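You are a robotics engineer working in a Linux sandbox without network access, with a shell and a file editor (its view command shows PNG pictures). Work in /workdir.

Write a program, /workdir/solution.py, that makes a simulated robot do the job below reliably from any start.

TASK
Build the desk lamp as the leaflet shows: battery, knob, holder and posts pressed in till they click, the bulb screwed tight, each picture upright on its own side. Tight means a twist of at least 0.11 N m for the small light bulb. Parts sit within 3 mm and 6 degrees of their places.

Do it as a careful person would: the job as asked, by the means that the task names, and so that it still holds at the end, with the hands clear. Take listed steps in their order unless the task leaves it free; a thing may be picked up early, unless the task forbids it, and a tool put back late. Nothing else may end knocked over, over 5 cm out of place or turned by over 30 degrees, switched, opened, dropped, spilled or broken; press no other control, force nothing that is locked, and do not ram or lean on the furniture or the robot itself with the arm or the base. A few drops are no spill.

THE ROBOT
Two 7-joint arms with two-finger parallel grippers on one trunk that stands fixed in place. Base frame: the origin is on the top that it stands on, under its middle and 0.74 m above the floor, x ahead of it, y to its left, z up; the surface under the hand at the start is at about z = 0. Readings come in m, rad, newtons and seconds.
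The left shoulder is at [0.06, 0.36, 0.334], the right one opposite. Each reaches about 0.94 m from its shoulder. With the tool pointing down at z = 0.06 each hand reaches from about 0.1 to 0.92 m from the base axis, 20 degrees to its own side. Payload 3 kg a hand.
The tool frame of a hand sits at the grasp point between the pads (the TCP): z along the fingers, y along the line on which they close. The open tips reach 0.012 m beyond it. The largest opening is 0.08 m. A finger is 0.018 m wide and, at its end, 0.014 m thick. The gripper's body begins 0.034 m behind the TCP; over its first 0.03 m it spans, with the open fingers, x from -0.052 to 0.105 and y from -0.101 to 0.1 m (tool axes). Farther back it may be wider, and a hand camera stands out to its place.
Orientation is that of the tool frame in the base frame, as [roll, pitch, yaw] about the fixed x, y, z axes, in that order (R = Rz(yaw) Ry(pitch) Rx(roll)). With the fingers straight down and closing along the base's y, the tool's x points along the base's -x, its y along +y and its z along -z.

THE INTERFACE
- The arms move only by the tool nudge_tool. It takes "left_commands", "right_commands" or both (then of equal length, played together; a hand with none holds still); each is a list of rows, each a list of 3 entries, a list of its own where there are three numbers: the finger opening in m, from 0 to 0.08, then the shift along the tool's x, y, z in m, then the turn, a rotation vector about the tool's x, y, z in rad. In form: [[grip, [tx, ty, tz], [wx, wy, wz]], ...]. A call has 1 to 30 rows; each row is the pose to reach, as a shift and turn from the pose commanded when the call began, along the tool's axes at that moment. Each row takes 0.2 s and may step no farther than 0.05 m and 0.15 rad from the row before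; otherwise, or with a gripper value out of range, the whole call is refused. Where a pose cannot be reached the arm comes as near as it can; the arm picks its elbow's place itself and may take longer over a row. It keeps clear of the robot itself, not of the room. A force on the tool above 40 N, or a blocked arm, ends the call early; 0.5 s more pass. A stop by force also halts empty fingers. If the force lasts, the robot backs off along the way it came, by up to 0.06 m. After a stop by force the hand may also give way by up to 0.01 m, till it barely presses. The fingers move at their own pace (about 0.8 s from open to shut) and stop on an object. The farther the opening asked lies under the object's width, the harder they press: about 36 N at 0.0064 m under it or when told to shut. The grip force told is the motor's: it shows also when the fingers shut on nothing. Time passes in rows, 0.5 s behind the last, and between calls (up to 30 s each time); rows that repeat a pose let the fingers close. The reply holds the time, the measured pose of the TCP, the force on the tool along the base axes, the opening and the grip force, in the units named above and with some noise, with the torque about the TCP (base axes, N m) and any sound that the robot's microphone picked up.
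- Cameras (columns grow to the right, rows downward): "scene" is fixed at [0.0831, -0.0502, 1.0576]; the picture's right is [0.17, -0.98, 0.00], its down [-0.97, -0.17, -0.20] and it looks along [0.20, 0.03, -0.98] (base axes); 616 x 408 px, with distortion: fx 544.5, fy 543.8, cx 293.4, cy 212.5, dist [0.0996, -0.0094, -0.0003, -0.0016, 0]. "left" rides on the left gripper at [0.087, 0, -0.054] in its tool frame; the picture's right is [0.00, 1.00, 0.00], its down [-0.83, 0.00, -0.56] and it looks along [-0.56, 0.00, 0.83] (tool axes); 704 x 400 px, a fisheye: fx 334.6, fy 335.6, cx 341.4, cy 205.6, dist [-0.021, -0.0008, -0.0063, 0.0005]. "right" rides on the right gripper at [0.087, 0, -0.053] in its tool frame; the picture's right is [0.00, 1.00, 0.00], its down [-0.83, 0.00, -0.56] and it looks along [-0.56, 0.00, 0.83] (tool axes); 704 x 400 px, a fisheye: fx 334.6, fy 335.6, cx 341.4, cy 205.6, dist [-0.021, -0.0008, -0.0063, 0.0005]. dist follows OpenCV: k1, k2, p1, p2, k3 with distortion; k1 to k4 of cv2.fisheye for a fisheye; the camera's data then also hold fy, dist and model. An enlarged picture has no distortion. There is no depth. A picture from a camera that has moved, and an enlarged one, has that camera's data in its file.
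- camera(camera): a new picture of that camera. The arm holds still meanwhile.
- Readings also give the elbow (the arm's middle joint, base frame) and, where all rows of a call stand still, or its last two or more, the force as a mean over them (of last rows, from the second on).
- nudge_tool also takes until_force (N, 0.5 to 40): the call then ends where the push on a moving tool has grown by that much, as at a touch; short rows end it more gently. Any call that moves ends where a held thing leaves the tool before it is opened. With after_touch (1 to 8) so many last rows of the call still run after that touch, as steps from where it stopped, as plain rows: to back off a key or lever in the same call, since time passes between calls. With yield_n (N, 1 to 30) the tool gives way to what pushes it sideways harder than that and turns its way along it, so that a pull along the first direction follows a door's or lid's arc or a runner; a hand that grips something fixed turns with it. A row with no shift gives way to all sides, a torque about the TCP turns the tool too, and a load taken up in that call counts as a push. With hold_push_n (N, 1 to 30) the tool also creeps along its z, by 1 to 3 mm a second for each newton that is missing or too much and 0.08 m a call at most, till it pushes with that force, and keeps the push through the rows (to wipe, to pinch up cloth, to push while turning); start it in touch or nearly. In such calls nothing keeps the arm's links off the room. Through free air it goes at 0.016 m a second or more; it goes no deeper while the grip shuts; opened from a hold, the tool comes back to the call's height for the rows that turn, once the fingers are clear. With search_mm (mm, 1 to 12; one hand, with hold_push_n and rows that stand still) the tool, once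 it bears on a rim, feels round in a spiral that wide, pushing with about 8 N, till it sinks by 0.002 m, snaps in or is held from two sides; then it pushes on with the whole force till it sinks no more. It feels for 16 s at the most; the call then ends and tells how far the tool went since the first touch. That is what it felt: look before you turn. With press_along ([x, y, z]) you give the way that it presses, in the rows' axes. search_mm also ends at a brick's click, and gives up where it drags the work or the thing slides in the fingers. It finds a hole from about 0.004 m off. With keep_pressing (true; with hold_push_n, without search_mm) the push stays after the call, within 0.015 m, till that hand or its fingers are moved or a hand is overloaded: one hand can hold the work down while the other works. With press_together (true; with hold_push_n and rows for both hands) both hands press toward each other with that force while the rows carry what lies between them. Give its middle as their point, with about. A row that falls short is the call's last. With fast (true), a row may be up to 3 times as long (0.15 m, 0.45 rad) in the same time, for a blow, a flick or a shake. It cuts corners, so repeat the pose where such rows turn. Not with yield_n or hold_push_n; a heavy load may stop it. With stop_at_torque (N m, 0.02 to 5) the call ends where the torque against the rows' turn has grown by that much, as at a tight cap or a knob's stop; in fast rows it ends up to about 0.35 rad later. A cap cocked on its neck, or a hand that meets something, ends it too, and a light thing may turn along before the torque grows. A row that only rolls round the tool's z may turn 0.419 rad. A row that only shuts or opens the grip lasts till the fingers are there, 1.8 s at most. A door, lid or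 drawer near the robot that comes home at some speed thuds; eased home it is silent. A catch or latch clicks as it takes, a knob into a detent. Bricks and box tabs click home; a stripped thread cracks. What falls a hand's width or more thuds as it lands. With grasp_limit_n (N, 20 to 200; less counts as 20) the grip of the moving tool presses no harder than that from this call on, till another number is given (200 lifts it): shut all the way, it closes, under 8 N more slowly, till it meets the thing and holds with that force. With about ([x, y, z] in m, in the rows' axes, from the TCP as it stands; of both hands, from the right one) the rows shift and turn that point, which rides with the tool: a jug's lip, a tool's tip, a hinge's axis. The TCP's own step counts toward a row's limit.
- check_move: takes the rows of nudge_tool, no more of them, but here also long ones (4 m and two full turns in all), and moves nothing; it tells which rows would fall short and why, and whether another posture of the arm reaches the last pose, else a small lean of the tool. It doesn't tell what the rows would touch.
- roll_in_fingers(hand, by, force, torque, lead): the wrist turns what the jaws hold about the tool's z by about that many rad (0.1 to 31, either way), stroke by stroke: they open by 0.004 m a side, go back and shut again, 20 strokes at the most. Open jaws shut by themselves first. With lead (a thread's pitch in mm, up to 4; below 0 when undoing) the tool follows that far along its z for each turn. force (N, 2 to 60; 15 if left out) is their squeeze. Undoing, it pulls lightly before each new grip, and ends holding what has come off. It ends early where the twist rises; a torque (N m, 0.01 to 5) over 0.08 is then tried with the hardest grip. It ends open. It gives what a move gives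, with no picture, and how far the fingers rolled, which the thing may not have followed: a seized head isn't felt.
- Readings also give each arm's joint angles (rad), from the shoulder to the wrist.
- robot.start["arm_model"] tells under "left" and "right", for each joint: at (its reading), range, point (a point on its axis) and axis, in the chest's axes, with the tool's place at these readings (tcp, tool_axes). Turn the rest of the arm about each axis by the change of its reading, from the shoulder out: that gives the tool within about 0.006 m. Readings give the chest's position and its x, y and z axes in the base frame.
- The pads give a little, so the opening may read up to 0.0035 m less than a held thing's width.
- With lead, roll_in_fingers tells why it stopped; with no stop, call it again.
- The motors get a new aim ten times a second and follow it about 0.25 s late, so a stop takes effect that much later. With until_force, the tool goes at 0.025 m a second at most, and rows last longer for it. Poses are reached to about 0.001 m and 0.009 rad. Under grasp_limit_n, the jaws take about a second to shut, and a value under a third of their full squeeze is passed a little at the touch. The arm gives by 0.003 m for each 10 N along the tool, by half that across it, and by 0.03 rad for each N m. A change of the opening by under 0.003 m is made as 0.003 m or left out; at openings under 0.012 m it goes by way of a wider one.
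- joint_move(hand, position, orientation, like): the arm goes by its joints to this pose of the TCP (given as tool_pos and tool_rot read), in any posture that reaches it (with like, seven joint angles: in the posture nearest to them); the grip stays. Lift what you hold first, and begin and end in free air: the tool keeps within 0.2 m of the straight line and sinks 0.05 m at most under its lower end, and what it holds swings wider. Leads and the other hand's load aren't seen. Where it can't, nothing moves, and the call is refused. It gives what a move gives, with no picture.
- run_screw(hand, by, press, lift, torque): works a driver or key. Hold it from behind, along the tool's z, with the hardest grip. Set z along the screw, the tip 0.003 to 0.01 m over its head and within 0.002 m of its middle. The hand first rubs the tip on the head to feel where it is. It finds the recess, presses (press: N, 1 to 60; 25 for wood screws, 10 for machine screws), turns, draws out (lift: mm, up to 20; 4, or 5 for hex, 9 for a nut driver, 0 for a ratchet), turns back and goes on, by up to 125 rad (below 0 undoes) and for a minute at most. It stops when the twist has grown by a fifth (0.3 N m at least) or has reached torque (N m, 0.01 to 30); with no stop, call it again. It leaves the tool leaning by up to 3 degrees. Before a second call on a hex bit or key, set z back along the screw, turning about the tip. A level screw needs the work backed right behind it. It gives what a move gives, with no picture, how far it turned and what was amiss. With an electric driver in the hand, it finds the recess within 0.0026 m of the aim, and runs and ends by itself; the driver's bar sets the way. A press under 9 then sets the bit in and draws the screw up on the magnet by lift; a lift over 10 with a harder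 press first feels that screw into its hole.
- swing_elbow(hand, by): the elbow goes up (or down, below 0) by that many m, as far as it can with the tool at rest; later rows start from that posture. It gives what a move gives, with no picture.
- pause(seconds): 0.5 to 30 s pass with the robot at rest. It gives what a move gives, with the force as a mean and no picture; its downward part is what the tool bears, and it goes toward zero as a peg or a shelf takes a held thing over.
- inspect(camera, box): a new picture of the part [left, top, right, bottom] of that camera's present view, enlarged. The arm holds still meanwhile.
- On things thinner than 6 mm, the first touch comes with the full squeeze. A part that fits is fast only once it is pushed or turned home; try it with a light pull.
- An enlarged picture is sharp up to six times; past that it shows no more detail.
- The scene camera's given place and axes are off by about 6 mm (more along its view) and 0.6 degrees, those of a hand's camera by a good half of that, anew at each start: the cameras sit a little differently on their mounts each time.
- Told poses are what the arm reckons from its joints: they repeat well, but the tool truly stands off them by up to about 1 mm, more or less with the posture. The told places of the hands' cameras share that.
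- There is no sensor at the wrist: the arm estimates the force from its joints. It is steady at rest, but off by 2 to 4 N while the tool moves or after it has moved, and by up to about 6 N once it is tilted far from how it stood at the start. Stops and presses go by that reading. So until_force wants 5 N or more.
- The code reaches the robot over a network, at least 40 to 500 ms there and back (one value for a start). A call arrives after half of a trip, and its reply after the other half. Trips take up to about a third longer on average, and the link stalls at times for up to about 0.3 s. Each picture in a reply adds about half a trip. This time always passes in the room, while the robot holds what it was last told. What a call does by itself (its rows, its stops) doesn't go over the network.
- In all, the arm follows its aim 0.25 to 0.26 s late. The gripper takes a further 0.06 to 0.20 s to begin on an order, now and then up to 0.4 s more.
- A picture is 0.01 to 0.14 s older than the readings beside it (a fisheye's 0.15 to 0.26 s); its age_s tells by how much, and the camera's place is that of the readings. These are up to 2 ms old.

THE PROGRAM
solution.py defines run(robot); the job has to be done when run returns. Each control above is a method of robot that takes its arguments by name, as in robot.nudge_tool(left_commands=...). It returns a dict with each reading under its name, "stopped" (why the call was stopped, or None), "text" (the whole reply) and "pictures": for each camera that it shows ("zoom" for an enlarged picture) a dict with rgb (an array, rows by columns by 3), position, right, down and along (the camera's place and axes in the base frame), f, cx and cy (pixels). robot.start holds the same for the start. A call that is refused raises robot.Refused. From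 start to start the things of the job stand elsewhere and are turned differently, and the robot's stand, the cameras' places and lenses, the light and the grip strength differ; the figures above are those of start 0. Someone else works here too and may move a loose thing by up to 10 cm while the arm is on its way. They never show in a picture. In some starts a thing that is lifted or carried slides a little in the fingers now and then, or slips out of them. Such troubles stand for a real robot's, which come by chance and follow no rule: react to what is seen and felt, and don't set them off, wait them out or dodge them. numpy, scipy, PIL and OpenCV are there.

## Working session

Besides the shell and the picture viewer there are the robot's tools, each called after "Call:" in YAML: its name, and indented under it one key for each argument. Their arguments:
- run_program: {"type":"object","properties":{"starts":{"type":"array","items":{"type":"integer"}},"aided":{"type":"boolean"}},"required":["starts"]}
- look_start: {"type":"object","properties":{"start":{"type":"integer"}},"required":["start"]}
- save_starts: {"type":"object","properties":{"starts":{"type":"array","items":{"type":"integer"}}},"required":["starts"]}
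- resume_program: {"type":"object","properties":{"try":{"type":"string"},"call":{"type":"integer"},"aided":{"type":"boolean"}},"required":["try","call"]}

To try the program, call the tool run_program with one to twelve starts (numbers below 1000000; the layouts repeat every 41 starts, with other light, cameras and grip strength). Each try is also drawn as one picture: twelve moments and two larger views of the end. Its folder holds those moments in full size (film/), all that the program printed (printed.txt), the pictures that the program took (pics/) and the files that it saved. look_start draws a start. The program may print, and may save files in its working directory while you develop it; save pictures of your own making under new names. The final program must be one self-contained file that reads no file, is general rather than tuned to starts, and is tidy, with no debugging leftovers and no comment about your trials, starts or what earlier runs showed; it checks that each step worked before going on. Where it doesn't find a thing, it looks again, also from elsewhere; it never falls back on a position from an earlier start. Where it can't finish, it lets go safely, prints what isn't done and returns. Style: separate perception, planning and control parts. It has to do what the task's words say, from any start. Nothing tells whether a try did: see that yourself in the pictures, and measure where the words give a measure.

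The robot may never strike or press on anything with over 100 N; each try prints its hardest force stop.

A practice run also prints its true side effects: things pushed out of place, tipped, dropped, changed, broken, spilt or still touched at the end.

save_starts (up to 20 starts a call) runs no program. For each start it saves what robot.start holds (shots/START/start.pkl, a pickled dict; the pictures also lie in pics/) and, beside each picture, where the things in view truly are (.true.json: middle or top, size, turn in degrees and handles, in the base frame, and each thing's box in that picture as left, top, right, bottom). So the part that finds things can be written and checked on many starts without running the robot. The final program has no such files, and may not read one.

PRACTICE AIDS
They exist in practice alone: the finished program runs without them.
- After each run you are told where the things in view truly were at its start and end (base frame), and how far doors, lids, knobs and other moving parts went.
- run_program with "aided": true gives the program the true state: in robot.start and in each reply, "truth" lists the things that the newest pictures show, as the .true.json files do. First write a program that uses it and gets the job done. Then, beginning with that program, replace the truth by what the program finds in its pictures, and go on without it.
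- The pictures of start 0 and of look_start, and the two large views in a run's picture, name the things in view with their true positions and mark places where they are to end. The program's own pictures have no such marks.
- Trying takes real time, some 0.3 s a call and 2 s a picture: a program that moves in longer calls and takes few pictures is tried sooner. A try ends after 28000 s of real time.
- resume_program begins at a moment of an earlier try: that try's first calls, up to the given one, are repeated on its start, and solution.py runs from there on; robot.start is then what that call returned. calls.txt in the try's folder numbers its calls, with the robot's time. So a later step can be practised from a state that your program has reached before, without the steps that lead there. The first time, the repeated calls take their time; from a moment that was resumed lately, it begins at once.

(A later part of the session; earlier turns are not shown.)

Call:
run_program:
  starts: [52,42,45,47,44,55]
  aided: true

```text
start 52: the program ran to its end; ended at 4186 s after 1941 calls; force stops 0; side effects: none; picture: runs/037_start52/film.png
truly, at the start (base frame, m): lamp base middle [0.298, 0.016, 0.018], turned 68.0 degrees; green tree panel middle [0.469, 0.387, 0.059], turned -86.0 degrees; blue rocket panel middle [0.479, 0.223, 0.059], turned -86.0 degrees; yellow star panel middle [0.485, 0.141, 0.059], turned -86.0 degrees; red heart panel middle [0.471, 0.305, 0.059], turned -86.0 degrees; lamp roof middle [0.101, 0.187, 0.012], turned -160.0 degrees; corner post middle [0.34, -0.153, 0.072], turned -89.0 degrees; corner post middle [0.342, -0.205, 0.072], turned -89.0 degrees; corner post middle [0.343, -0.257, 0.072], turned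 -89.0 degrees; corner post middle [0.344, -0.309, 0.072], turned -89.0 degrees; bulb holder middle [0.199, -0.327, 0.014], turned 154.0 degrees; small light bulb middle [0.41, -0.123, 0.014], turned 114.0 degrees; lamp battery middle [0.19, -0.173, 0.009], turned -130.0 degrees; dimmer knob middle [0.533, -0.281, 0.009], turned -145.0 degrees; lamp leaflet middle [0.654, 0.041, 0.133], turned -92.0 degrees; lamp parts stand middle [0.307, -0.232, 0.009], turned -89.0 degrees
truly, at the end (base frame, m): lamp base middle [0.291, 0.016, 0.018], turned 67.0 degrees; green tree panel middle [0.406, 0.744, 0.002], turned 9.0 degrees; blue rocket panel middle [0.248, -0.008, 0.075], turned 156.0 degrees; yellow star panel middle [0.28, 0.065, 0.075], turned -23.0 degrees; red heart panel middle [0.406, 0.326, 0.002], turned 5.0 degrees; lamp roof middle [0.264, 0.027, 0.142], turned -114.0 degrees; corner post middle [0.211, 0.007, 0.074], turned -114.0 degrees; corner post middle [0.243, 0.081, 0.074], turned -113.0 degrees; corner post middle [0.285, -0.024, 0.074], turned -23.0 degrees; corner post middle [0.316, 0.049, 0.074], turned -114.0 degrees; small light bulb middle [0.264, 0.028, 0.061], turned 139.0 degrees; lamp battery middle [0.335, -0.03, 0.029], turned 67.0 degrees; dimmer knob middle [0.359, 0.026, 0.033], turned 90.0 degrees
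FAILED tree
FAILED heart
The lamp is built.

start 42: the program ran to its end; ended at 6120 s after 2490 calls; force stops 1, the hardest at 40 N; side effects: none; picture: runs/037_start42/film.png
truly, at the start (base frame, m): lamp base middle [0.264, 0.076, 0.018], turned 99.0 degrees; green tree panel middle [0.413, 0.489, 0.059], turned -95.0 degrees; blue rocket panel middle [0.4, 0.326, 0.059], turned -95.0 degrees; yellow star panel middle [0.393, 0.244, 0.059], turned -95.0 degrees; red heart panel middle [0.404, 0.408, 0.059], turned -95.0 degrees; lamp roof middle [0.215, 0.332, 0.012], turned 157.0 degrees; corner post middle [0.438, -0.087, 0.072], turned -90.0 degrees; corner post middle [0.438, -0.139, 0.072], turned -90.0 degrees; corner post middle [0.438, -0.191, 0.072], turned -90.0 degrees; corner post middle [0.438, -0.243, 0.072], turned -90.0 degrees; bulb holder middle [0.504, -0.019, 0.014], turned 105.0 degrees; small light bulb middle [0.48, 0.089, 0.014], turned -61.0 degrees; lamp battery middle [0.25, 0.191, 0.009], turned 160.0 degrees; dimmer knob middle [0.171, -0.101, 0.009], turned 165.0 degrees; panel stand middle [0.402, 0.367, 0.01], turned -95.0 degrees; lamp parts stand middle [0.403, -0.165, 0.009], turned -90.0 degrees
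truly, at the end (base frame, m): lamp base middle [0.27, 0.074, 0.018], turned 93.0 degrees; green tree panel middle [0.264, -0.14, 0.002], turned -45.0 degrees; blue rocket panel middle [0.242, 0.033, 0.075], turned 3.0 degrees; yellow star panel middle [0.055, 0.162, 0.002], turned -86.0 degrees; red heart panel middle [0.27, 0.218, 0.036], turned 0.0 degrees; lamp roof middle [0.241, 0.073, 0.142], turned 3.0 degrees; corner post middle [0.202, 0.031, 0.074], turned -178.0 degrees; corner post middle [0.198, 0.111, 0.074], turned -87.0 degrees; corner post middle [0.282, 0.035, 0.074], turned 93.0 degrees; corner post middle [0.278, 0.115, 0.074], turned 92.0 degrees; bulb holder middle [0.24, 0.072, 0.028], turned 180.0 degrees; small light bulb middle [0.24, 0.072, 0.062], turned -117.0 degrees; lamp battery middle [0.329, 0.052, 0.029], turned 93.0 degrees; dimmer knob middle [0.326, 0.113, 0.033], turned 143.0 degrees
FAILED tree
FAILED star
FAILED heart
The lamp is built.

start 45: the program ran to its end; ended at 4820 s after 2042 calls; force stops 1, the hardest at 40 N; side effects: none; picture: runs/037_start45/film.png
truly, at the start (base frame, m): lamp base middle [0.303, 0.127, 0.018], turned -87.0 degrees; green tree panel middle [0.377, 0.49, 0.059], turned -62.0 degrees; blue rocket panel middle [0.453, 0.344, 0.059], turned -62.0 degrees; yellow star panel middle [0.491, 0.272, 0.059], turned -62.0 degrees; red heart panel middle [0.412, 0.416, 0.059], turned -62.0 degrees; lamp roof middle [0.215, 0.295, 0.012], turned 97.0 degrees; corner post middle [0.426, -0.045, 0.072], turned -94.0 degrees; corner post middle [0.422, -0.097, 0.072], turned -94.0 degrees; corner post middle [0.418, -0.149, 0.072], turned -94.0 degrees; corner post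 middle [0.415, -0.201, 0.072], turned -94.0 degrees; bulb holder middle [0.509, 0.016, 0.014], turned -92.0 degrees; small light bulb middle [0.534, -0.187, 0.014], turned 13.0 degrees; lamp battery middle [0.136, 0.099, 0.009], turned -39.0 degrees; dimmer knob middle [0.185, 0.003, 0.009], turned 147.0 degrees; lamp leaflet middle [0.661, 0.07, 0.133], turned -91.0 degrees; panel stand middle [0.432, 0.38, 0.01], turned -62.0 degrees
truly, at the end (base frame, m): lamp base middle [0.302, 0.129, 0.018], turned -88.0 degrees; green tree panel middle [0.426, 0.217, 0.001], turned 14.0 degrees; blue rocket panel middle [0.33, 0.171, 0.075], turned -178.0 degrees; yellow star panel middle [0.332, 0.09, 0.075], turned 1.0 degrees; red heart panel middle [0.292, 0.13, 0.075], turned 92.0 degrees; lamp roof middle [0.332, 0.13, 0.142], turned -178.0 degrees; corner post middle [0.37, 0.171, 0.074], turned -179.0 degrees; corner post middle [0.373, 0.091, 0.074], turned -86.0 degrees; corner post middle [0.291, 0.169, 0.074], turned 2.0 degrees; corner post middle [0.293, 0.089, 0.074], turned -178.0 degrees; bulb holder middle [0.332, 0.13, 0.028], turned 88.0 degrees; small light bulb middle [0.332, 0.13, 0.061], turned -31.0 degrees; lamp battery middle [0.243, 0.153, 0.029], turned -88.0 degrees; dimmer knob middle [0.245, 0.092, 0.033], turned 99.0 degrees
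FAILED tree
The lamp is built.

start 47: the program ran to its end; ended at 10645 s after 4443 calls; force stops 2, the hardest at 40 N; side effects: none; picture: runs/037_start47/film.png
truly, at the start (base frame, m): lamp base middle [0.429, 0.061, 0.018], turned -168.0 degrees; green tree panel middle [0.355, 0.531, 0.059], turned -90.0 degrees; blue rocket panel middle [0.356, 0.367, 0.059], turned -90.0 degrees; yellow star panel middle [0.356, 0.285, 0.059], turned -90.0 degrees; red heart panel middle [0.353, 0.449, 0.059], turned -90.0 degrees; lamp roof middle [0.209, 0.227, 0.012], turned -65.0 degrees; corner post middle [0.403, -0.097, 0.072], turned -92.0 degrees; corner post middle [0.401, -0.149, 0.072], turned -92.0 degrees; corner post middle [0.399, -0.201, 0.072], turned -92.0 degrees; corner post middle [0.397, -0.253, 0.072], turned -92.0 degrees; bulb holder middle [0.261, -0.098, 0.014], turned 140.0 degrees; small light bulb middle [0.258, -0.256, 0.014], turned -50.0 degrees; lamp battery middle [0.48, -0.322, 0.009], turned 95.0 degrees; dimmer knob middle [0.276, 0.025, 0.009], turned 127.0 degrees; lamp leaflet middle [0.622, 0.138, 0.133], turned -90.0 degrees; lamp parts stand middle [0.365, -0.174, 0.009], turned -92.0 degrees
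truly, at the end (base frame, m): lamp base middle [0.458, 0.065, 0.018], turned 169.0 degrees; green tree panel middle [0.543, -0.034, 0.041], turned -115.0 degrees; blue rocket panel middle [0.492, 0.028, 0.075], turned 80.0 degrees; yellow star panel middle [0.413, 0.042, 0.075], turned 79.0 degrees; red heart panel middle [0.46, 0.074, 0.075], turned -11.0 degrees; lamp roof middle [0.453, 0.035, 0.142], turned -100.0 degrees; corner post middle [0.485, -0.011, 0.074], turned -11.0 degrees; corner post middle [0.406, 0.003, 0.074], turned -11.0 degrees; corner post middle [0.499, 0.067, 0.074], turned -11.0 degrees; corner post middle [0.421, 0.082, 0.074], turned -10.0 degrees; bulb holder middle [0.452, 0.035, 0.028], turned -103.0 degrees; small light bulb middle [0.451, 0.035, 0.062], turned 88.0 degrees; lamp battery middle [0.493, 0.117, 0.029], turned 170.0 degrees; dimmer knob middle [0.433, 0.128, 0.033], turned -121.0 degrees
FAILED tree
The lamp is built.

start 44: the program ran to its end; ended at 881 s after 418 calls; force stops 0; side effects: none; picture: runs/037_start44/film.png
truly, at the start (base frame, m): lamp base middle [0.368, 0.014, 0.018], turned -93.0 degrees; green tree panel middle [0.483, 0.397, 0.059], turned -92.0 degrees; blue rocket panel middle [0.477, 0.233, 0.059], turned -92.0 degrees; yellow star panel middle [0.473, 0.151, 0.059], turned -92.0 degrees; red heart panel middle [0.477, 0.315, 0.059], turned -92.0 degrees; lamp roof middle [0.186, 0.211, 0.012], turned -62.0 degrees; corner post middle [0.369, -0.208, 0.072], turned -83.0 degrees; corner post middle [0.375, -0.259, 0.072], turned -83.0 degrees; corner post middle [0.382, -0.311, 0.072], turned -83.0 degrees; corner post middle [0.389, -0.362, 0.072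], turned -83.0 degrees; bulb holder middle [0.139, -0.006, 0.014], turned -157.0 degrees; small light bulb middle [0.467, -0.2, 0.014], turned 25.0 degrees; lamp battery middle [0.344, -0.086, 0.009], turned -7.0 degrees; dimmer knob middle [0.188, -0.145, 0.009], turned 165.0 degrees; lamp leaflet middle [0.645, 0.046, 0.133], turned -91.0 degrees; lamp parts stand middle [0.344, -0.29, 0.009], turned -83.0 degrees
truly, at the end (base frame, m): lamp base middle [0.312, 0.232, 0.02], turned 45.0 degrees; green tree panel middle [0.483, 0.397, 0.059], turned -92.0 degrees; blue rocket panel middle [0.477, 0.233, 0.059], turned -92.0 degrees; yellow star panel middle [0.473, 0.151, 0.059], turned -92.0 degrees; red heart panel middle [0.477, 0.315, 0.059], turned -92.0 degrees; lamp roof middle [0.186, 0.211, 0.012], turned -62.0 degrees; corner post middle [0.369, -0.208, 0.072], turned -83.0 degrees; corner post middle [0.375, -0.259, 0.072], turned -83.0 degrees; corner post middle [0.382, -0.311, 0.072], turned -83.0 degrees; corner post middle [0.389, -0.363, 0.072], turned -83.0 degrees; bulb holder middle [0.139, -0.006, 0.014], turned -157.0 degrees; small light bulb middle [0.467, -0.2, 0.014], turned 25.0 degrees; lamp battery middle [0.336, 0.174, 0.032], turned -135.0 degrees; dimmer knob middle [0.188, -0.145, 0.009], turned 165.0 degrees
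FAILED battery
Stopped: the battery couldn't be fitted. Not fitted: battery, knob, holder, bulb, post 1, post 2, post 3, post 4, tree, rocket, star, heart, roof.

start 55: the program ran to its end; ended at 5304 s after 2140 calls; force stops 0; side effects: none; picture: runs/037_start55/film.png
truly, at the start (base frame, m): lamp base middle [0.336, 0.065, 0.018], turned -90.0 degrees; green tree panel middle [0.312, 0.432, 0.059], turned -75.0 degrees; blue rocket panel middle [0.354, 0.274, 0.059], turned -75.0 degrees; yellow star panel middle [0.374, 0.194, 0.059], turned -75.0 degrees; red heart panel middle [0.33, 0.352, 0.059], turned -75.0 degrees; lamp roof middle [0.151, 0.213, 0.012], turned -142.0 degrees; corner post middle [0.338, -0.105, 0.072], turned -79.0 degrees; corner post middle [0.348, -0.156, 0.072], turned -79.0 degrees; corner post middle [0.358, -0.207, 0.072], turned -79.0 degrees; corner post middle [0.367, -0.258, 0.072], turned -79.0 degrees; bulb holder middle [0.338, -0.043, 0.014], turned 16.0 degrees; small light bulb middle [0.182, 0.036, 0.014], turned 69.0 degrees; lamp battery middle [0.163, -0.141, 0.009], turned -132.0 degrees; dimmer knob middle [0.085, -0.094, 0.009], turned -78.0 degrees; lamp leaflet middle [0.594, 0.012, 0.133], turned -98.0 degrees; lamp parts stand middle [0.319, -0.188, 0.009], turned -79.0 degrees
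truly, at the end (base frame, m): lamp base middle [0.335, 0.065, 0.018], turned -90.0 degrees; green tree panel middle [0.405, 0.064, 0.075], turned -90.0 degrees; blue rocket panel middle [0.366, 0.105, 0.075], turned 0.0 degrees; yellow star panel middle [0.365, 0.025, 0.075], turned 180.0 degrees; red heart panel middle [0.325, 0.065, 0.075], turned 90.0 degrees; lamp roof middle [0.366, 0.065, 0.142], turned -90.0 degrees; corner post middle [0.405, 0.105, 0.074], turned -90.0 degrees; corner post middle [0.405, 0.025, 0.074], turned -90.0 degrees; corner post middle [0.325, 0.105, 0.074], turned -180.0 degrees; corner post middle [0.325, 0.025, 0.074], turned 0.0 degrees; bulb holder middle [0.365, 0.065, 0.028], turned -4.0 degrees; small light bulb middle [0.365, 0.065, 0.061], turned -124.0 degrees; lamp battery middle [0.277, 0.09, 0.029], turned -90.0 degrees; dimmer knob middle [0.277, 0.029, 0.033], turned -106.0 degrees
The lamp is built.
```

```bash
cd /workdir; for s in 52 44 45 55; do echo "#### $s"; awk '/^ *[0-9]+ +[0-9.]+ /{c=$1; if ($3=="snatch"||$3=="drag") {if ($3!=last) print c, $3}; last=$3} /^=====|^Setback|study/{ if ($0 !~ /fit [0-9]+ /) print c, $0}' runs/037_start$s/log.txt | cut -c1-130; done
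```

```text
#### 52
63 ===== battery after call 64 cpu 52 real 210
77 ===== DROP battery at [ 191.49 -171.19  132.45] speed [ 0.07  0.07 -0.01]
80 Setback: the battery slipped out of the fingers
128      study score 1.16 at [ 197.9  -161.68    8.5 ] z axis [0. 0. 1.] 6s
167 ===== knob after call 169 cpu 116 real 473
185 ===== DROP knob at [ 532.9  -281.42  213.7 ] speed [-0.02  0.05 -0.  ]
188 Setback: the knob slipped out of the fingers
239      study score 1.09 at [ 570.59 -322.11    8.25] z axis [-0.  0. -1.] 5s
337 ===== holder after call 339 cpu 196 real 834
344 snatch
351 snatch
353 ===== DROP holder at [ 208.12 -319.15  203.33] speed [ 0.09  0.16 -0.02]
356 Setback: the holder slipped out of the fingers
390      study score 0.59 at [ 223.75 -253.86   14.  ] z axis [ 0.94 -0.33 -0.  ] 9s
397 snatch
404 snatch
453      study score 0.67 at [368.34 143.98  14.  ] z axis [-0.55 -0.84  0.  ] 9s
539 ===== bulb after call 541 cpu 320 real 1231
557 ===== DROP bulb at [ 411.12 -123.68  218.73] speed [0.05 0.16 0.01]
560 Setback: the bulb slipped out of the fingers
595      study score 0.56 at [422.66 369.24  14.11] z axis [-0.27  0.93  0.26] 8s
603 snatch
610 snatch
668      study score 0.73 at [460.39 -61.79  14.11] z axis [0.68 0.69 0.26] 7s
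814 ===== post 1 after call 816 cpu 433 real 1707
832 ===== DROP post 1 at [211.79   6.33 120.39] speed [ 0.03 -0.02  0.01]
835 Setback: the post 1 slipped out of the fingers
871 ===== post 2 after call 873 cpu 467 real 1810
886 ===== DROP post 2 at [ 341.01 -205.61  177.26] speed [-0.04  0.14  0.07]
889 Setback: the post 2 slipped out of the fingers
939      study score 0.64 at [219.49 -73.16   8.7 ] z axis [-0.45  0.9  -0.01] 12s
1004 ===== post 3 after call 1006 cpu 544 real 2107
1019 ===== DROP post 3 at [ 342.84 -257.1   257.27] speed [-0.05  0.19  0.  ]
1022 Setback: the post 3 slipped out of the fingers
1077      study score 0.63 at [346.63 -89.6    8.  ] z axis [-0.87  0.49  0.  ] 10s
1141 ===== post 4 after call 1143 cpu 619 real 2387
1159 ===== DROP post 4 at [ 343.97 -309.45  257.11] speed [-0.01  0.1   0.  ]
1162 Setback: the post 4 slipped out of the fingers
1216      study score 0.58 at [ 410.21 -231.88   17.34] z axis [ 0.97  0.19 -0.16] 12s
1279 ===== tree after call 1281 cpu 700 real 2686
1294 ===== DROP tree at [468.44 387.81 243.98] speed [-0.03 -0.09  0.  ]
1297 Setback: the tree slipped out of the fingers
1362      study score 0.09 at [259.83  25.07  10.11] z axis [-0.28 -0.96 -0.08] 12s
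1362 Setback: the tree isn't to be found
1428      study score 0.08 at [253.92  17.23  12.39] z axis [ 0.02 -0.99 -0.15] 13s
1428 Setback: the tree isn't to be found
1428 ===== FAILED tree the tree couldn't be fitted
1428 ===== rocket after call 1429 cpu 854 real 3113
1445 ===== DROP rocket at [248.19  -8.82 218.86] speed [-0.01  0.01  0.01]
1448 Setback: the rocket slipped out of the fingers
1481 ===== star after call 1483 cpu 908 real 3269
1498 ===== DROP star at [280.81  63.06 219.48] speed [0.01 0.01 0.01]
1501 Setback: the star slipped out of the fingers
1534 ===== heart after call 1536 cpu 963 real 3433
1549 ===== DROP heart at [474.95 303.67 243.45] speed [-0.06 -0.1   0.01]
1552 Setback: the heart slipped out of the fingers
1604 Setback: the heart doesn't stand at its seat
1656 Setback: the heart doesn't stand at its seat
1710      study score 0.96 at [422.26 330.11  14.14] z axis [-0.11  0.99 -0.01] 13s
1715 snatch
1726 Setback: the heart didn't come to lie between the fingers
1780 Setback: the heart doesn't stand at its seat
1832 Setback: the heart doesn't stand at its seat
1884 Setback: the heart doesn't stand at its seat
1884 ===== FAILED heart the heart couldn't be fitted
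1884 ===== roof after call 1885 cpu 1308 real 4317
1899 ===== DROP roof at [264.84  27.86 186.2 ] speed [-0.01 -0.    0.01]
1902 Setback: the roof slipped out of the fingers
1941 ===== end after call 1941 cpu 1333 real 4405
#### 44
67 ===== battery after call 68 cpu 53 real 196
81 ===== DROP battery at [344.79 -86.09 214.06] speed [-0.03  0.11 -0.  ]
84 Setback: the battery slipped out of the fingers
134      study score 0.74 at [ 372.39 -146.84    8.5 ] z axis [-0.  0. -1.] 6s
141 snatch
148 snatch
209      study score 0.80 at [338.94 180.51   8.5 ] z axis [-0.  0. -1.] 6s
349 Setback: the battery stands proud
369 Setback: the base isn't where it was
396 Setback: not found: base
396 ===== FAILED battery the battery couldn't be fitted
418 ===== end after call 418 cpu 236 real 963
#### 45
61 ===== battery after call 62 cpu 50 real 206
74 ===== DROP battery at [135.68  99.46 213.08] speed [ 0.07  0.03 -0.  ]
77 Setback: the battery slipped out of the fingers
131      study score 1.09 at [186.72 104.85   8.5 ] z axis [ 0. -0.  1.] 7s
136 snatch
143 snatch
203      study score 1.18 at [218.75 -89.24   8.5 ] z axis [ 0. -0.  1.] 7s
244 ===== knob after call 246 cpu 179 real 681
262 ===== DROP knob at [246.18  90.49  78.44] speed [-0.01  0.01  0.01]
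265 Setback: the knob slipped out of the fingers
319      study score 0.90 at [189.38 120.61   8.25] z axis [0. 0. 1.] 6s
365 ===== holder after call 367 cpu 250 real 929
384 ===== DROP holder at [376.82 -29.35 216.4 ] speed [-0.05 -0.   -0.  ]
387 Setback: the holder slipped out of the fingers
427      study score 0.74 at [343.54 -32.81  31.82] z axis [ 0.86 -0.52 -0.  ] 9s
449      study score 0.57 at [343.34 -32.7   31.6 ] z axis [ 0.86 -0.52  0.  ] 10s
518 ===== bulb after call 520 cpu 323 real 1226
533 ===== DROP bulb at [ 534.46 -187.9   218.59] speed [-0.14  0.08 -0.  ]
536 Setback: the bulb slipped out of the fingers
576      study score 0.71 at [ 490.22 -239.67   14.11] z axis [0.01 0.97 0.26] 7s
718 ===== post 1 after call 720 cpu 376 real 1555
735 ===== DROP post 1 at [368.76 171.83 119.44] speed [ 0.01 -0.01  0.01]
738 Setback: the post 1 slipped out of the fingers
796      study score 0.28 at [373.6  165.82  96.56] z axis [0.   0.15 0.99] 8s
820      study score 0.40 at [372.46 161.67  81.78] z axis [ 0. -0.  1.] 8s
863 ===== post 2 after call 865 cpu 439 real 1806
882 ===== DROP post 2 at [371.27  91.28 120.4 ] speed [0.02 0.   0.01]
885 Setback: the post 2 slipped out of the fingers
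920 ===== post 3 after call 922 cpu 488 real 1969
937 ===== DROP post 3 at [291.13 169.18 119.88] speed [-0.02 -0.02  0.01]
940 Setback: the post 3 slipped out of the fingers
995      study score 0.67 at [370.26 249.87   8.  ] z axis [0.94 0.34 0.  ] 11s
1066 ===== post 4 after call 1068 cpu 562 real 2286
1083 ===== DROP post 4 at [293.04  88.51 119.49] speed [-0.04 -0.    0.01]
1086 Setback: the post 4 slipped out of the fingers
1140      study score 0.32 at [202.4  123.08   8.  ] z axis [-0.71 -0.7  -0.  ] 14s
1166      study score 0.35 at [204.2  122.18   8.  ] z axis [-0.7  -0.71  0.  ] 13s
1171 snatch
1178 snatch
1244      study score 0.76 at [195.74 -43.3    8.  ] z axis [ 0.87 -0.5  -0.  ] 9s
1316 ===== tree after call 1318 cpu 739 real 2905
1334 ===== DROP tree at [374.46 488.56 243.48] speed [ 0.04 -0.14  0.01]
1337 Setback: the tree slipped out of the fingers
1393      study score 0.10 at [453.19 191.42 119.79] z axis [-0.76 -0.64  0.12] 9s
1443      study score 0.14 at [445.92 200.26  97.07] z axis [-0.9  -0.43  0.03] 11s
1453      study score 0.09 at [288.19 243.48 155.34] z axis [0.59 0.65 0.49] 9s
1477      study score 0.10 at [433.91 214.22  96.28] z axis [-0.35 -0.52  0.78] 10s
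1477 Setback: the tree isn't to be found
1541      study score 0.06 at [438.37 160.04 170.83] z axis [-0.2  -0.67  0.71] 9s
1551      study score 0.11 at [204.85 212.98 167.72] z axis [-0.6   0.29  0.75] 10s
1596      study score 0.12 at [448.71 196.79 119.56] z axis [-0.86 -0.5   0.1 ] 10s
1606      study score 0.09 at [302.24 210.13 103.46] z axis [ 0.96  0.22 -0.18] 11s
1630      study score 0.10 at [475.56 225.43 107.19] z axis [0.65 0.29 0.7 ] 10s
1630 Setback: the tree isn't to be found
1630 ===== FAILED tree the tree couldn't be fitted
1630 ===== rocket after call 1631 cpu 967 real 3729
1647 ===== DROP rocket at [331.03 169.2  219.65] speed [0.01 0.   0.01]
1650 Setback: the rocket slipped out of the fingers
1687 ===== star after call 1689 cpu 1019 real 3871
1702 ===== DROP star at [488.32 271.13 242.94] speed [-0.05 -0.06  0.01]
1705 Setback: the star slipped out of the fingers
1762      study score 1.04 at [450.66 161.61   1.5 ] z axis [-0.48 -0.88  0.  ] 13s
1831 ===== heart after call 1833 cpu 1107 real 4213
1848 ===== DROP heart at [411.88 417.13 243.47] speed [-0.01 -0.06  0.  ]
1851 Setback: the heart slipped out of the fingers
1910      study score 0.87 at [405.23 299.45  15.03] z axis [ 0.31 -0.95 -0.02] 7s
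1978 ===== roof after call 1980 cpu 1163 real 4517
1997 ===== DROP roof at [332.2  129.29 185.93] speed [-0.01 -0.01  0.01]
2000 Setback: the roof slipped out of the fingers
2042 ===== end after call 2042 cpu 1190 real 4630
#### 55
63 ===== battery after call 64 cpu 56 real 224
79 ===== DROP battery at [265.88  -5.2  137.8 ] speed [0.02 0.05 0.03]
82 Setback: the battery slipped out of the fingers
133      study score 0.80 at [270.39 -46.84   8.5 ] z axis [ 0. -0. -1.] 9s
138 snatch
145 snatch
205      study score 0.86 at [ 158.17 -177.58    8.5 ] z axis [ 0. -0. -1.] 6s
211 Setback: the battery isn't where it was
247      study score 0.93 at [  68.55 -167.25    8.5 ] z axis [ 0.  0. -1.] 2s
311 ===== knob after call 313 cpu 258 real 914
333 ===== DROP knob at [277.98  30.    78.2 ] speed [ 0.02 -0.02  0.01]
336 Setback: the knob slipped out of the fingers
377 ===== holder after call 379 cpu 313 real 1067
394 snatch
401 snatch
409 ===== DROP holder at [156.91 -86.4  218.56] speed [ 0.07 -0.02  0.05]
412 Setback: the holder slipped out of the fingers
448      study score 0.69 at [201.64 113.15  14.86] z axis [ 1.   -0.01 -0.05] 9s
453 snatch
460 snatch
516      study score 0.67 at [154.76 -63.31  14.78] z axis [-0.71  0.7  -0.04] 8s
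597 ===== bulb after call 599 cpu 461 real 1540
629 ===== DROP bulb at [468.35 -65.84 219.29] speed [0.01 0.05 0.03]
632 Setback: the bulb slipped out of the fingers
684      study score 0.61 at [475.59  41.46  14.11] z axis [0.91 0.32 0.26] 6s
853 ===== post 1 after call 855 cpu 520 real 1918
860 Setback: the post 1 isn't where it was
910      study score 0.29 at [ 333.43 -103.74   78.53] z axis [-0.  0.  1.] 14s
930      study score 0.51 at [ 333.99 -103.66   72.57] z axis [-0.  0.  1.] 12s
945 ===== DROP post 1 at [404.13 104.77 119.62] speed [ 0.   -0.01  0.01]
948 Setback: the post 1 slipped out of the fingers
985 ===== post 2 after call 987 cpu 659 real 2285
1000 ===== DROP post 2 at [ 343.41 -154.56  256.53] speed [0.02 0.07 0.  ]
1003 Setback: the post 2 slipped out of the fingers
1073 ===== post 3 after call 1075 cpu 722 real 2514
1090 ===== DROP post 3 at [325.28 105.41 119.9 ] speed [0.01 0.02 0.01]
1093 Setback: the post 3 slipped out of the fingers
1127 ===== post 4 after call 1129 cpu 771 real 2671
1143 ===== DROP post 4 at [ 367.36 -255.3   257.67] speed [0.   0.12 0.01]
1146 Setback: the post 4 slipped out of the fingers
1197      study score 0.67 at [ 404.64 -152.61    8.  ] z axis [ 0.34  0.94 -0.  ] 11s
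1204 snatch
1211 snatch
1273      study score 0.67 at [ 523.31 -303.66    8.  ] z axis [ 0.7  -0.72 -0.  ] 10s
1335 ===== tree after call 1337 cpu 920 real 3211
1353 ===== DROP tree at [310.86 432.55 123.12] speed [ 0.07 -0.03  0.  ]
1356 Setback: the tree slipped out of the fingers
1412      study score 1.27 at [389.53 529.04   1.5 ] z axis [-0.28  0.96 -0.  ] 10s
1478 ===== rocket after call 1480 cpu 1006 real 3582
1497 ===== DROP rocket at [364.92 104.7  219.6 ] speed [-0.01 -0.    0.01]
1500 Setback: the rocket slipped out of the fingers
1539 ===== star after call 1541 cpu 1063 real 3771
1556 ===== DROP star at [365.52  24.55 219.75] speed [-0.   -0.    0.01]
1559 Setback: the star slipped out of the fingers
1594 ===== heart after call 1596 cpu 1118 real 3926
1610 ===== DROP heart at [330.91 352.75 102.33] speed [ 0.09 -0.07  0.03]
1613 Setback: the heart slipped out of the fingers
1667      study score 1.35 at [426.41 434.18   1.5 ] z axis [ 0.25  0.97 -0.  ] 11s
1741 ===== roof after call 1743 cpu 1201 real 4279
1757 Setback: the roof slipped out of the fingers
1801      study score 0.58 at [152.79 218.04  12.  ] z axis [-0.  0.  1.] 5s
1817 ===== DROP roof at [364.73  64.48 185.74] speed [0.02 0.03 0.01]
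1820 Setback: the roof slipped out of the fingers
1865      study score 0.17 at [369.83  59.02 101.23] z axis [-0.87 -0.35  0.34] 7s
1893      study score 0.12 at [389.81  35.45  84.64] z axis [ 0.52 -0.85  0.05] 8s
1916      study score 0.16 at [375.95  95.58 100.82] z axis [-0.17 -0.98 -0.11] 8s
1957      study score 0.10 at [388.44  89.66 109.39] z axis [-0.41 -0.88 -0.24] 7s
1984      study score 0.18 at [363.58  68.84  91.49] z axis [-0.69  0.71 -0.16] 7s
2002      study score 0.28 at [372.65  71.54 127.51] z axis [ 0.06 -0.06 -1.  ] 9s
2020      study score 0.51 at [371.55  72.66 131.92] z axis [ 0.01 -0.01 -1.  ] 8s
2027 snatch
2034 snatch
2094      study score 0.61 at [ 487.88 -300.3    12.  ] z axis [-0.  0.  1.] 6s
2140 ===== end after call 2140 cpu 1376 real 5004
```

```bash
cd /workdir; for s in 42 47; do echo "#### $s"; awk '/^ *[0-9]+ +[0-9.]+ /{c=$1; if ($3=="snatch"||$3=="drag"||$3=="shove") {if ($3!=last && c>lc+12) {print c, $3; lc=c}}; last=$3} /^=====|^Setback|study/{ if ($0 !~ /fit [0-9]+ /) print c, $0}' runs/037_start$s/log.txt | grep -v "slipped out" | sed 's/speed.*//; s/after call.*//; s/  */ /g' | cut -c1-100; done
```

```text
#### 42
62 ===== battery 
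81 ===== DROP battery at [323.64 62.07 70.97] 
173 ===== knob 
190 ===== DROP knob at [317.52 118.9 78.42] 
247 study score 0.83 at [344.68 204.42 11.8 ] z axis [-0.94 -0.33 0. ] 5s
256 snatch
327 study score 0.89 at [246.87 -89.99 11.8 ] z axis [ 0.72 -0.7 0. ] 6s
389 ===== holder 
407 ===== DROP holder at [503.81 -18.65 219.58] 
450 study score 0.65 at [453.32 -43.36 14.02] z axis [ 0.26 -0.97 0. ] 11s
511 ===== bulb 
530 ===== DROP bulb at [479.27 90.31 219.35] 
576 study score 0.64 at [518.79 87.88 30.48] z axis [-0. -0. -1.] 7s
583 snatch
588 Setback: stopped in row 1 (left hand): the force on the tool passed its limit at 40 N (the readi
600 Setback: the bulb didn't come to lie between the fingers
639 study score 0.79 at [439.5 65.99 14.11] z axis [0.93 0.26 0.26] 7s
779 ===== post 1 
798 ===== DROP post 1 at [201.07 32.95 120.52] 
842 ===== post 2 
861 ===== DROP post 2 at [196.42 111.91 120.01] 
921 study score 0.64 at [194.29 124.4 28.05] z axis [-0.02 -1. -0. ] 13s
949 study score 0.55 at [194.67 124.33 29.12] z axis [-0.02 -1. 0. ] 14s
1012 ===== post 3 
1029 ===== DROP post 3 at [ 437.89 -191.4 257.37] 
1097 study score 0.72 at [370.25 -26.68 18.67] z axis [ 0.23 0.96 -0.19] 13s
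1163 ===== post 4 
1182 ===== DROP post 4 at [276.86 114.81 119.91] 
1235 study score 0.74 at [210.22 214.86 8. ] z axis [-0.48 0.87 0. ] 10s
1296 ===== tree 
1316 ===== DROP tree at [199.53 70.75 219.62] 
1376 study score 0.55 at [236.1 138.2 38.4] z axis [ 0.05 -0.97 0.22] 14s
1394 study score 0.60 at [235.59 139.49 37.13] z axis [ 0.04 -0.98 0.21] 13s
1398 snatch
1485 study score 0.11 at [282.51 62.98 75.45] z axis [ 0.14 -0.16 0.98] 12s
1485 Setback: the tree isn't to be found
1526 study score 0.11 at [163.78 359.91 109.64] z axis [-0.94 0.03 0.34] 3s
1562 study score 0.12 at [237. -62.31 77.5 ] z axis [0.13 0.6 0.79] 10s
1562 Setback: the tree isn't to be found
1562 ===== FAILED tree the tree couldn't be fitted
1562 ===== rocket 
1578 ===== DROP rocket at [357.7 164.79 252.58] 
1641 study score 0.92 at [438.84 329.57 18.36] z axis [-0.68 0.71 0.2 ] 12s
1646 snatch
1720 study score 0.88 at [441.34 327.34 17.58] z axis [-0.88 0.41 0.24] 12s
1725 snatch
1806 study score 1.20 at [ 227.03 -121.48 4.18] z axis [-0.81 0.58 -0.04] 10s
1870 ===== star 
1887 ===== DROP star at [238.22 113.02 219.24] 
1930 study score 1.43 at [107.64 125.83 1.5 ] z axis [-1. -0.07 -0. ] 2s
1937 drag
1984 study score 1.40 at [ 79.81 175.24 1.5 ] z axis [-1. -0.07 0. ] 2s
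1987 Setback: the right arm fell short
1992 drag
2039 study score 1.43 at [ 55.28 161.97 1.5 ] z axis [-1. -0.07 0. ] 2s
2042 Setback: the right arm fell short
2062 snatch
2064 Setback: the right arm fell short
2064 Setback: joint_move was refused: it found no way there; nothing moved
2064 Setback: joint_move was refused: it found no way there; nothing moved
2064 Setback: joint_move was refused: it found no way there; nothing moved
2064 ===== FAILED star the star couldn't be fitted
2064 ===== heart 
2085 ===== DROP heart at [279.39 75.09 219.19] 
2147 study score 0.27 at [ 263.89 -139.48 1.5 ] z axis [ 0.71 0.71 -0. ] 5s
2156 study score 0.46 at [261.93 227.73 53.79] z axis [-0.22 -0. 0.98] 2s
2177 study score 0.22 at [266.03 207.64 63.95] z axis [-0.05 -0.54 0.84] 8s
2220 study score 0.27 at [ 263.87 -139.49 1.5 ] z axis [0.71 0.71 0. ] 5s
2237 study score 0.14 at [318.95 110.37 40.39] z axis [ 0.96 0.27 -0.08] 7s
2237 Setback: the heart isn't to be found
2296 study score 0.26 at [ 263.96 -139.38 1.5 ] z axis [ 0.71 0.71 -0. ] 6s
2338 study score 0.25 at [ 263.85 -139.46 1.5 ] z axis [-0.71 -0.71 0. ] 6s
2355 study score 0.13 at [323.34 112.37 40.24] z axis [ 0.62 0.77 -0.16] 8s
2355 Setback: the heart isn't to be found
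2355 ===== FAILED heart the heart couldn't be fitted
2355 ===== roof 
2371 ===== DROP roof at [417.89 183.44 227.06] 
2424 study score 0.48 at [398.08 149.49 28.63] z axis [ 0.25 -0.16 0.96] 9s
2429 study score 0.10 at [ 99.86 154.4 102.83] z axis [-0.06 1. 0.04] 2s
2451 study score 0.09 at [ 352.22 -121.9 53.01] z axis [ 0.67 0.53 -0.52] 7s
2490 ===== end 
#### 47
63 ===== battery 
78 ===== DROP battery at [ 481.2 -322.67 213.9 ] 
134 study score 1.13 at [ 486.47 -298.88 8.5 ] z axis [ 0. -0. 1.] 8s
171 ===== knob 
188 ===== DROP knob at [381.88 109.45 78.26] 
248 study score 0.94 at [371.69 84.71 31.5 ] z axis [-1. -0.05 0.02] 7s
277 study score 0.99 at [371.64 84.75 31.52] z axis [-1. -0.05 0.06] 6s
282 snatch
357 study score 0.94 at [281.87 2.48 11.8 ] z axis [-1. -0.01 0. ] 5s
421 ===== holder 
456 ===== DROP holder at [435.76 30.23 74.2 ] 
508 study score 0.67 at [421.74 44.47 34.41] z axis [-0.19 0.98 -0.03] 11s
536 study score 0.65 at [421.81 44.31 34.29] z axis [-0.19 0.98 -0.04] 11s
609 ===== bulb 
670 ===== DROP bulb at [519.37 -11.71 250.85] 
722 study score 0.76 at [ 607.1 -243.28 14.11] z axis [ 0.74 -0.62 0.26] 7s
872 ===== post 1 
889 ===== DROP post 1 at [479. -0.94 120.19] 
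947 study score 0.66 at [494.13 -69.39 18.33] z axis [ 0.22 -0.96 -0.18] 12s
955 snatch
1025 study score 0.68 at [237.57 23.94 8. ] z axis [-0.52 -0.85 -0. ] 11s
1086 ===== post 2 
1103 ===== DROP post 2 at [400.05 -12.68 120.05] 
1170 study score 0.73 at [460.56 -76.38 8. ] z axis [ 0.9 -0.44 0. ] 11s
1213 Setback: the base isn't where it was
1257 ===== post 3 
1274 ===== DROP post 3 at [501.98 23.41 120.36] 
1332 study score 0.50 at [468.29 -37.11 28.26] z axis [-0.91 -0.41 -0. ] 14s
1361 study score 0.63 at [468.2 -37.12 28.2 ] z axis [-0.91 -0.41 0. ] 14s
1369 snatch
1439 study score 0.70 at [465.48 -4.41 28.01] z axis [-0.54 -0.84 0. ] 16s
1464 study score 0.69 at [465.36 -4.35 27.62] z axis [-0.54 -0.84 0. ] 14s
1472 snatch
1556 study score 0.68 at [229.48 21.91 8. ] z axis [0.71 0.7 0. ] 10s
1599 Setback: the base isn't where it was
1646 ===== post 4 
1663 ===== DROP post 4 at [ 396. -252.42 257.48] 
1719 study score 0.68 at [ 409.58 -117.77 26.08] z axis [ 0.15 0.99 -0. ] 12s
1746 study score 0.67 at [ 409.69 -117.62 26. ] z axis [ 0.15 0.99 -0. ] 12s
1806 ===== tree 
1825 ===== DROP tree at [424.67 -13.74 219.42] 
1887 study score 0.09 at [332.84 401.81 64.47] z axis [-0.48 -0.09 0.87] 5s
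1934 study score 0.09 at [336.54 395.45 61.45] z axis [-0.47 -0.37 0.8 ] 4s
1956 study score 0.39 at [542.37 -25.91 58.24] z axis [ 0.55 -0.15 0.82] 7s
1975 study score 0.49 at [555.3 -34.8 44.41] z axis [ 0.79 -0.28 0.54] 7s
1975 Setback: the tree isn't to be found
2040 study score 0.10 at [361. 413.23 79.76] z axis [-0.06 -0.03 1. ] 6s
2090 study score 0.08 at [334.21 402.09 64.98] z axis [-0.68 0.19 0.71] 6s
2112 study score 0.38 at [544.51 -26.9 59.8 ] z axis [ 0.58 -0.16 0.8 ] 7s
2129 study score 0.49 at [546.58 -28.53 58.24] z axis [ 0.56 -0.16 0.81] 6s
2133 snatch
2141 Setback: the tree didn't come to lie between the fingers
2206 study score 0.10 at [274.55 190.17 41.91] z axis [ 0.46 -0.88 0.12] 6s
2256 study score 0.10 at [230.4 195.93 64.22] z axis [-0.36 -0.71 0.61] 6s
2279 study score 0.34 at [539.81 -38.68 50.74] z axis [ 0.56 -0.76 0.34] 8s
2295 study score 0.52 at [559.69 -25.32 51.1 ] z axis [ 0.83 0.46 -0.33] 6s
2295 Setback: the tree isn't to be found
2295 ===== FAILED tree the tree couldn't be fitted
2295 ===== rocket 
2310 ===== DROP rocket at [353.98 367.59 104.23] 
2363 study score 1.28 at [429.71 446.87 1.5 ] z axis [ 0.13 0.99 -0. ] 7s
2368 snatch
2379 Setback: the rocket didn't come to lie between the fingers
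2430 study score 1.23 at [421.09 432.35 1.5 ] z axis [ 0.03 1. -0. ] 9s
2435 snatch
2446 Setback: the rocket didn't come to lie between the fingers
2497 study score 1.18 at [415.08 441.46 1.5 ] z axis [0.02 1. 0. ] 7s
2503 drag
2562 study score 1.28 at [497.39 489.05 1.5 ] z axis [ 0.02 1. -0. ] 7s
2624 ===== star 
2643 ===== DROP star at [398.73 35.6 219.89] 
2701 study score 0.61 at [432. -39.8 47.2] z axis [-0.3 0.89 0.36] 11s
2721 study score 0.78 at [432.88 -39.36 46.52] z axis [-0.3 0.89 0.35] 12s
2725 snatch
2806 study score 0.92 at [212.27 15.69 35.62] z axis [ 0.7 -0.71 0. ] 9s
2829 study score 0.94 at [212.06 16.01 35.6 ] z axis [ 0.7 -0.71 0. ] 8s
2838 snatch
2911 study score 0.93 at [219.95 29.23 35.65] z axis [ 0.71 -0.71 0. ] 9s
2936 study score 0.94 at [220.02 29.32 35.65] z axis [ 0.71 -0.71 0. ] 9s
2941 snatch
3019 study score 1.08 at [220.63 29.62 35.62] z axis [1. 0.01 0. ] 8s
3044 study score 0.97 at [220.79 29.63 35.6 ] z axis [1. 0.01 0. ] 9s
3050 snatch
3130 study score 1.22 at [231.76 70.87 1.5 ] z axis [-1. 0.01 0. ] 9s
3147 Setback: the star didn't come to lie between the fingers
3201 study score 1.30 at [315.33 121.02 1.5 ] z axis [-1. 0.01 -0. ] 9s
3264 ===== heart 
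3280 ===== DROP heart at [351.82 449.08 244.04] 
3341 study score 1.07 at [391.1 217.06 15.3 ] z axis [-0.25 -0.97 0. ] 8s
3349 snatch
3357 Setback: stopped in row 1 (left hand): the force on the tool passed its limit at 40 N (the read
3371 snatch
3448 study score 0.86 at [243.3 24.68 35.6 ] z axis [ 1. -0.01 0. ] 7s
3472 study score 0.81 at [243.53 24.53 35.68] z axis [ 1. -0.01 0. ] 5s
3478 snatch
3560 study score 1.05 at [227.28 37.81 35.67] z axis [-0.71 -0.7 0. ] 7s
3584 study score 0.90 at [227.55 37.82 35.62] z axis [-0.71 -0.7 -0. ] 6s
3590 snatch
3679 study score 1.01 at [222.78 29.55 35.56] z axis [ 1. -0.01 0. ] 7s
3703 study score 1.01 at [222.41 29.34 35.6 ] z axis [ 1. -0.01 0. ] 6s
3709 snatch
3928 study score 1.06 at [225.46 31.1 35.5 ] z axis [-1. -0.01 -0. ] 7s
3952 study score 0.98 at [225.78 31.1 35.64] z axis [-1. -0. -0.] 7s
3958 snatch
4043 study score 0.94 at [220.4 31.03 35.56] z axis [ 1. -0. 0.] 6s
4068 study score 1.05 at [220.15 30.98 35.6 ] z axis [ 1. -0. 0.] 6s
4074 snatch
4158 study score 0.99 at [224.04 30.32 35.58] z axis [-1. -0.01 -0. ] 7s
4182 study score 1.07 at [224. 30.05 35.62] z axis [-1. -0.01 -0. ] 7s
4188 snatch
4275 study score 1.31 at [219.96 -7.7 1.5 ] z axis [1. 0.01 0. ] 7s
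4340 ===== roof 
4355 ===== DROP roof at [209.35 227.56 134.79] 
4400 study score 0.61 at [262.79 183.2 12. ] z axis [-0. 0. 1.] 6s
4443 ===== end 
```

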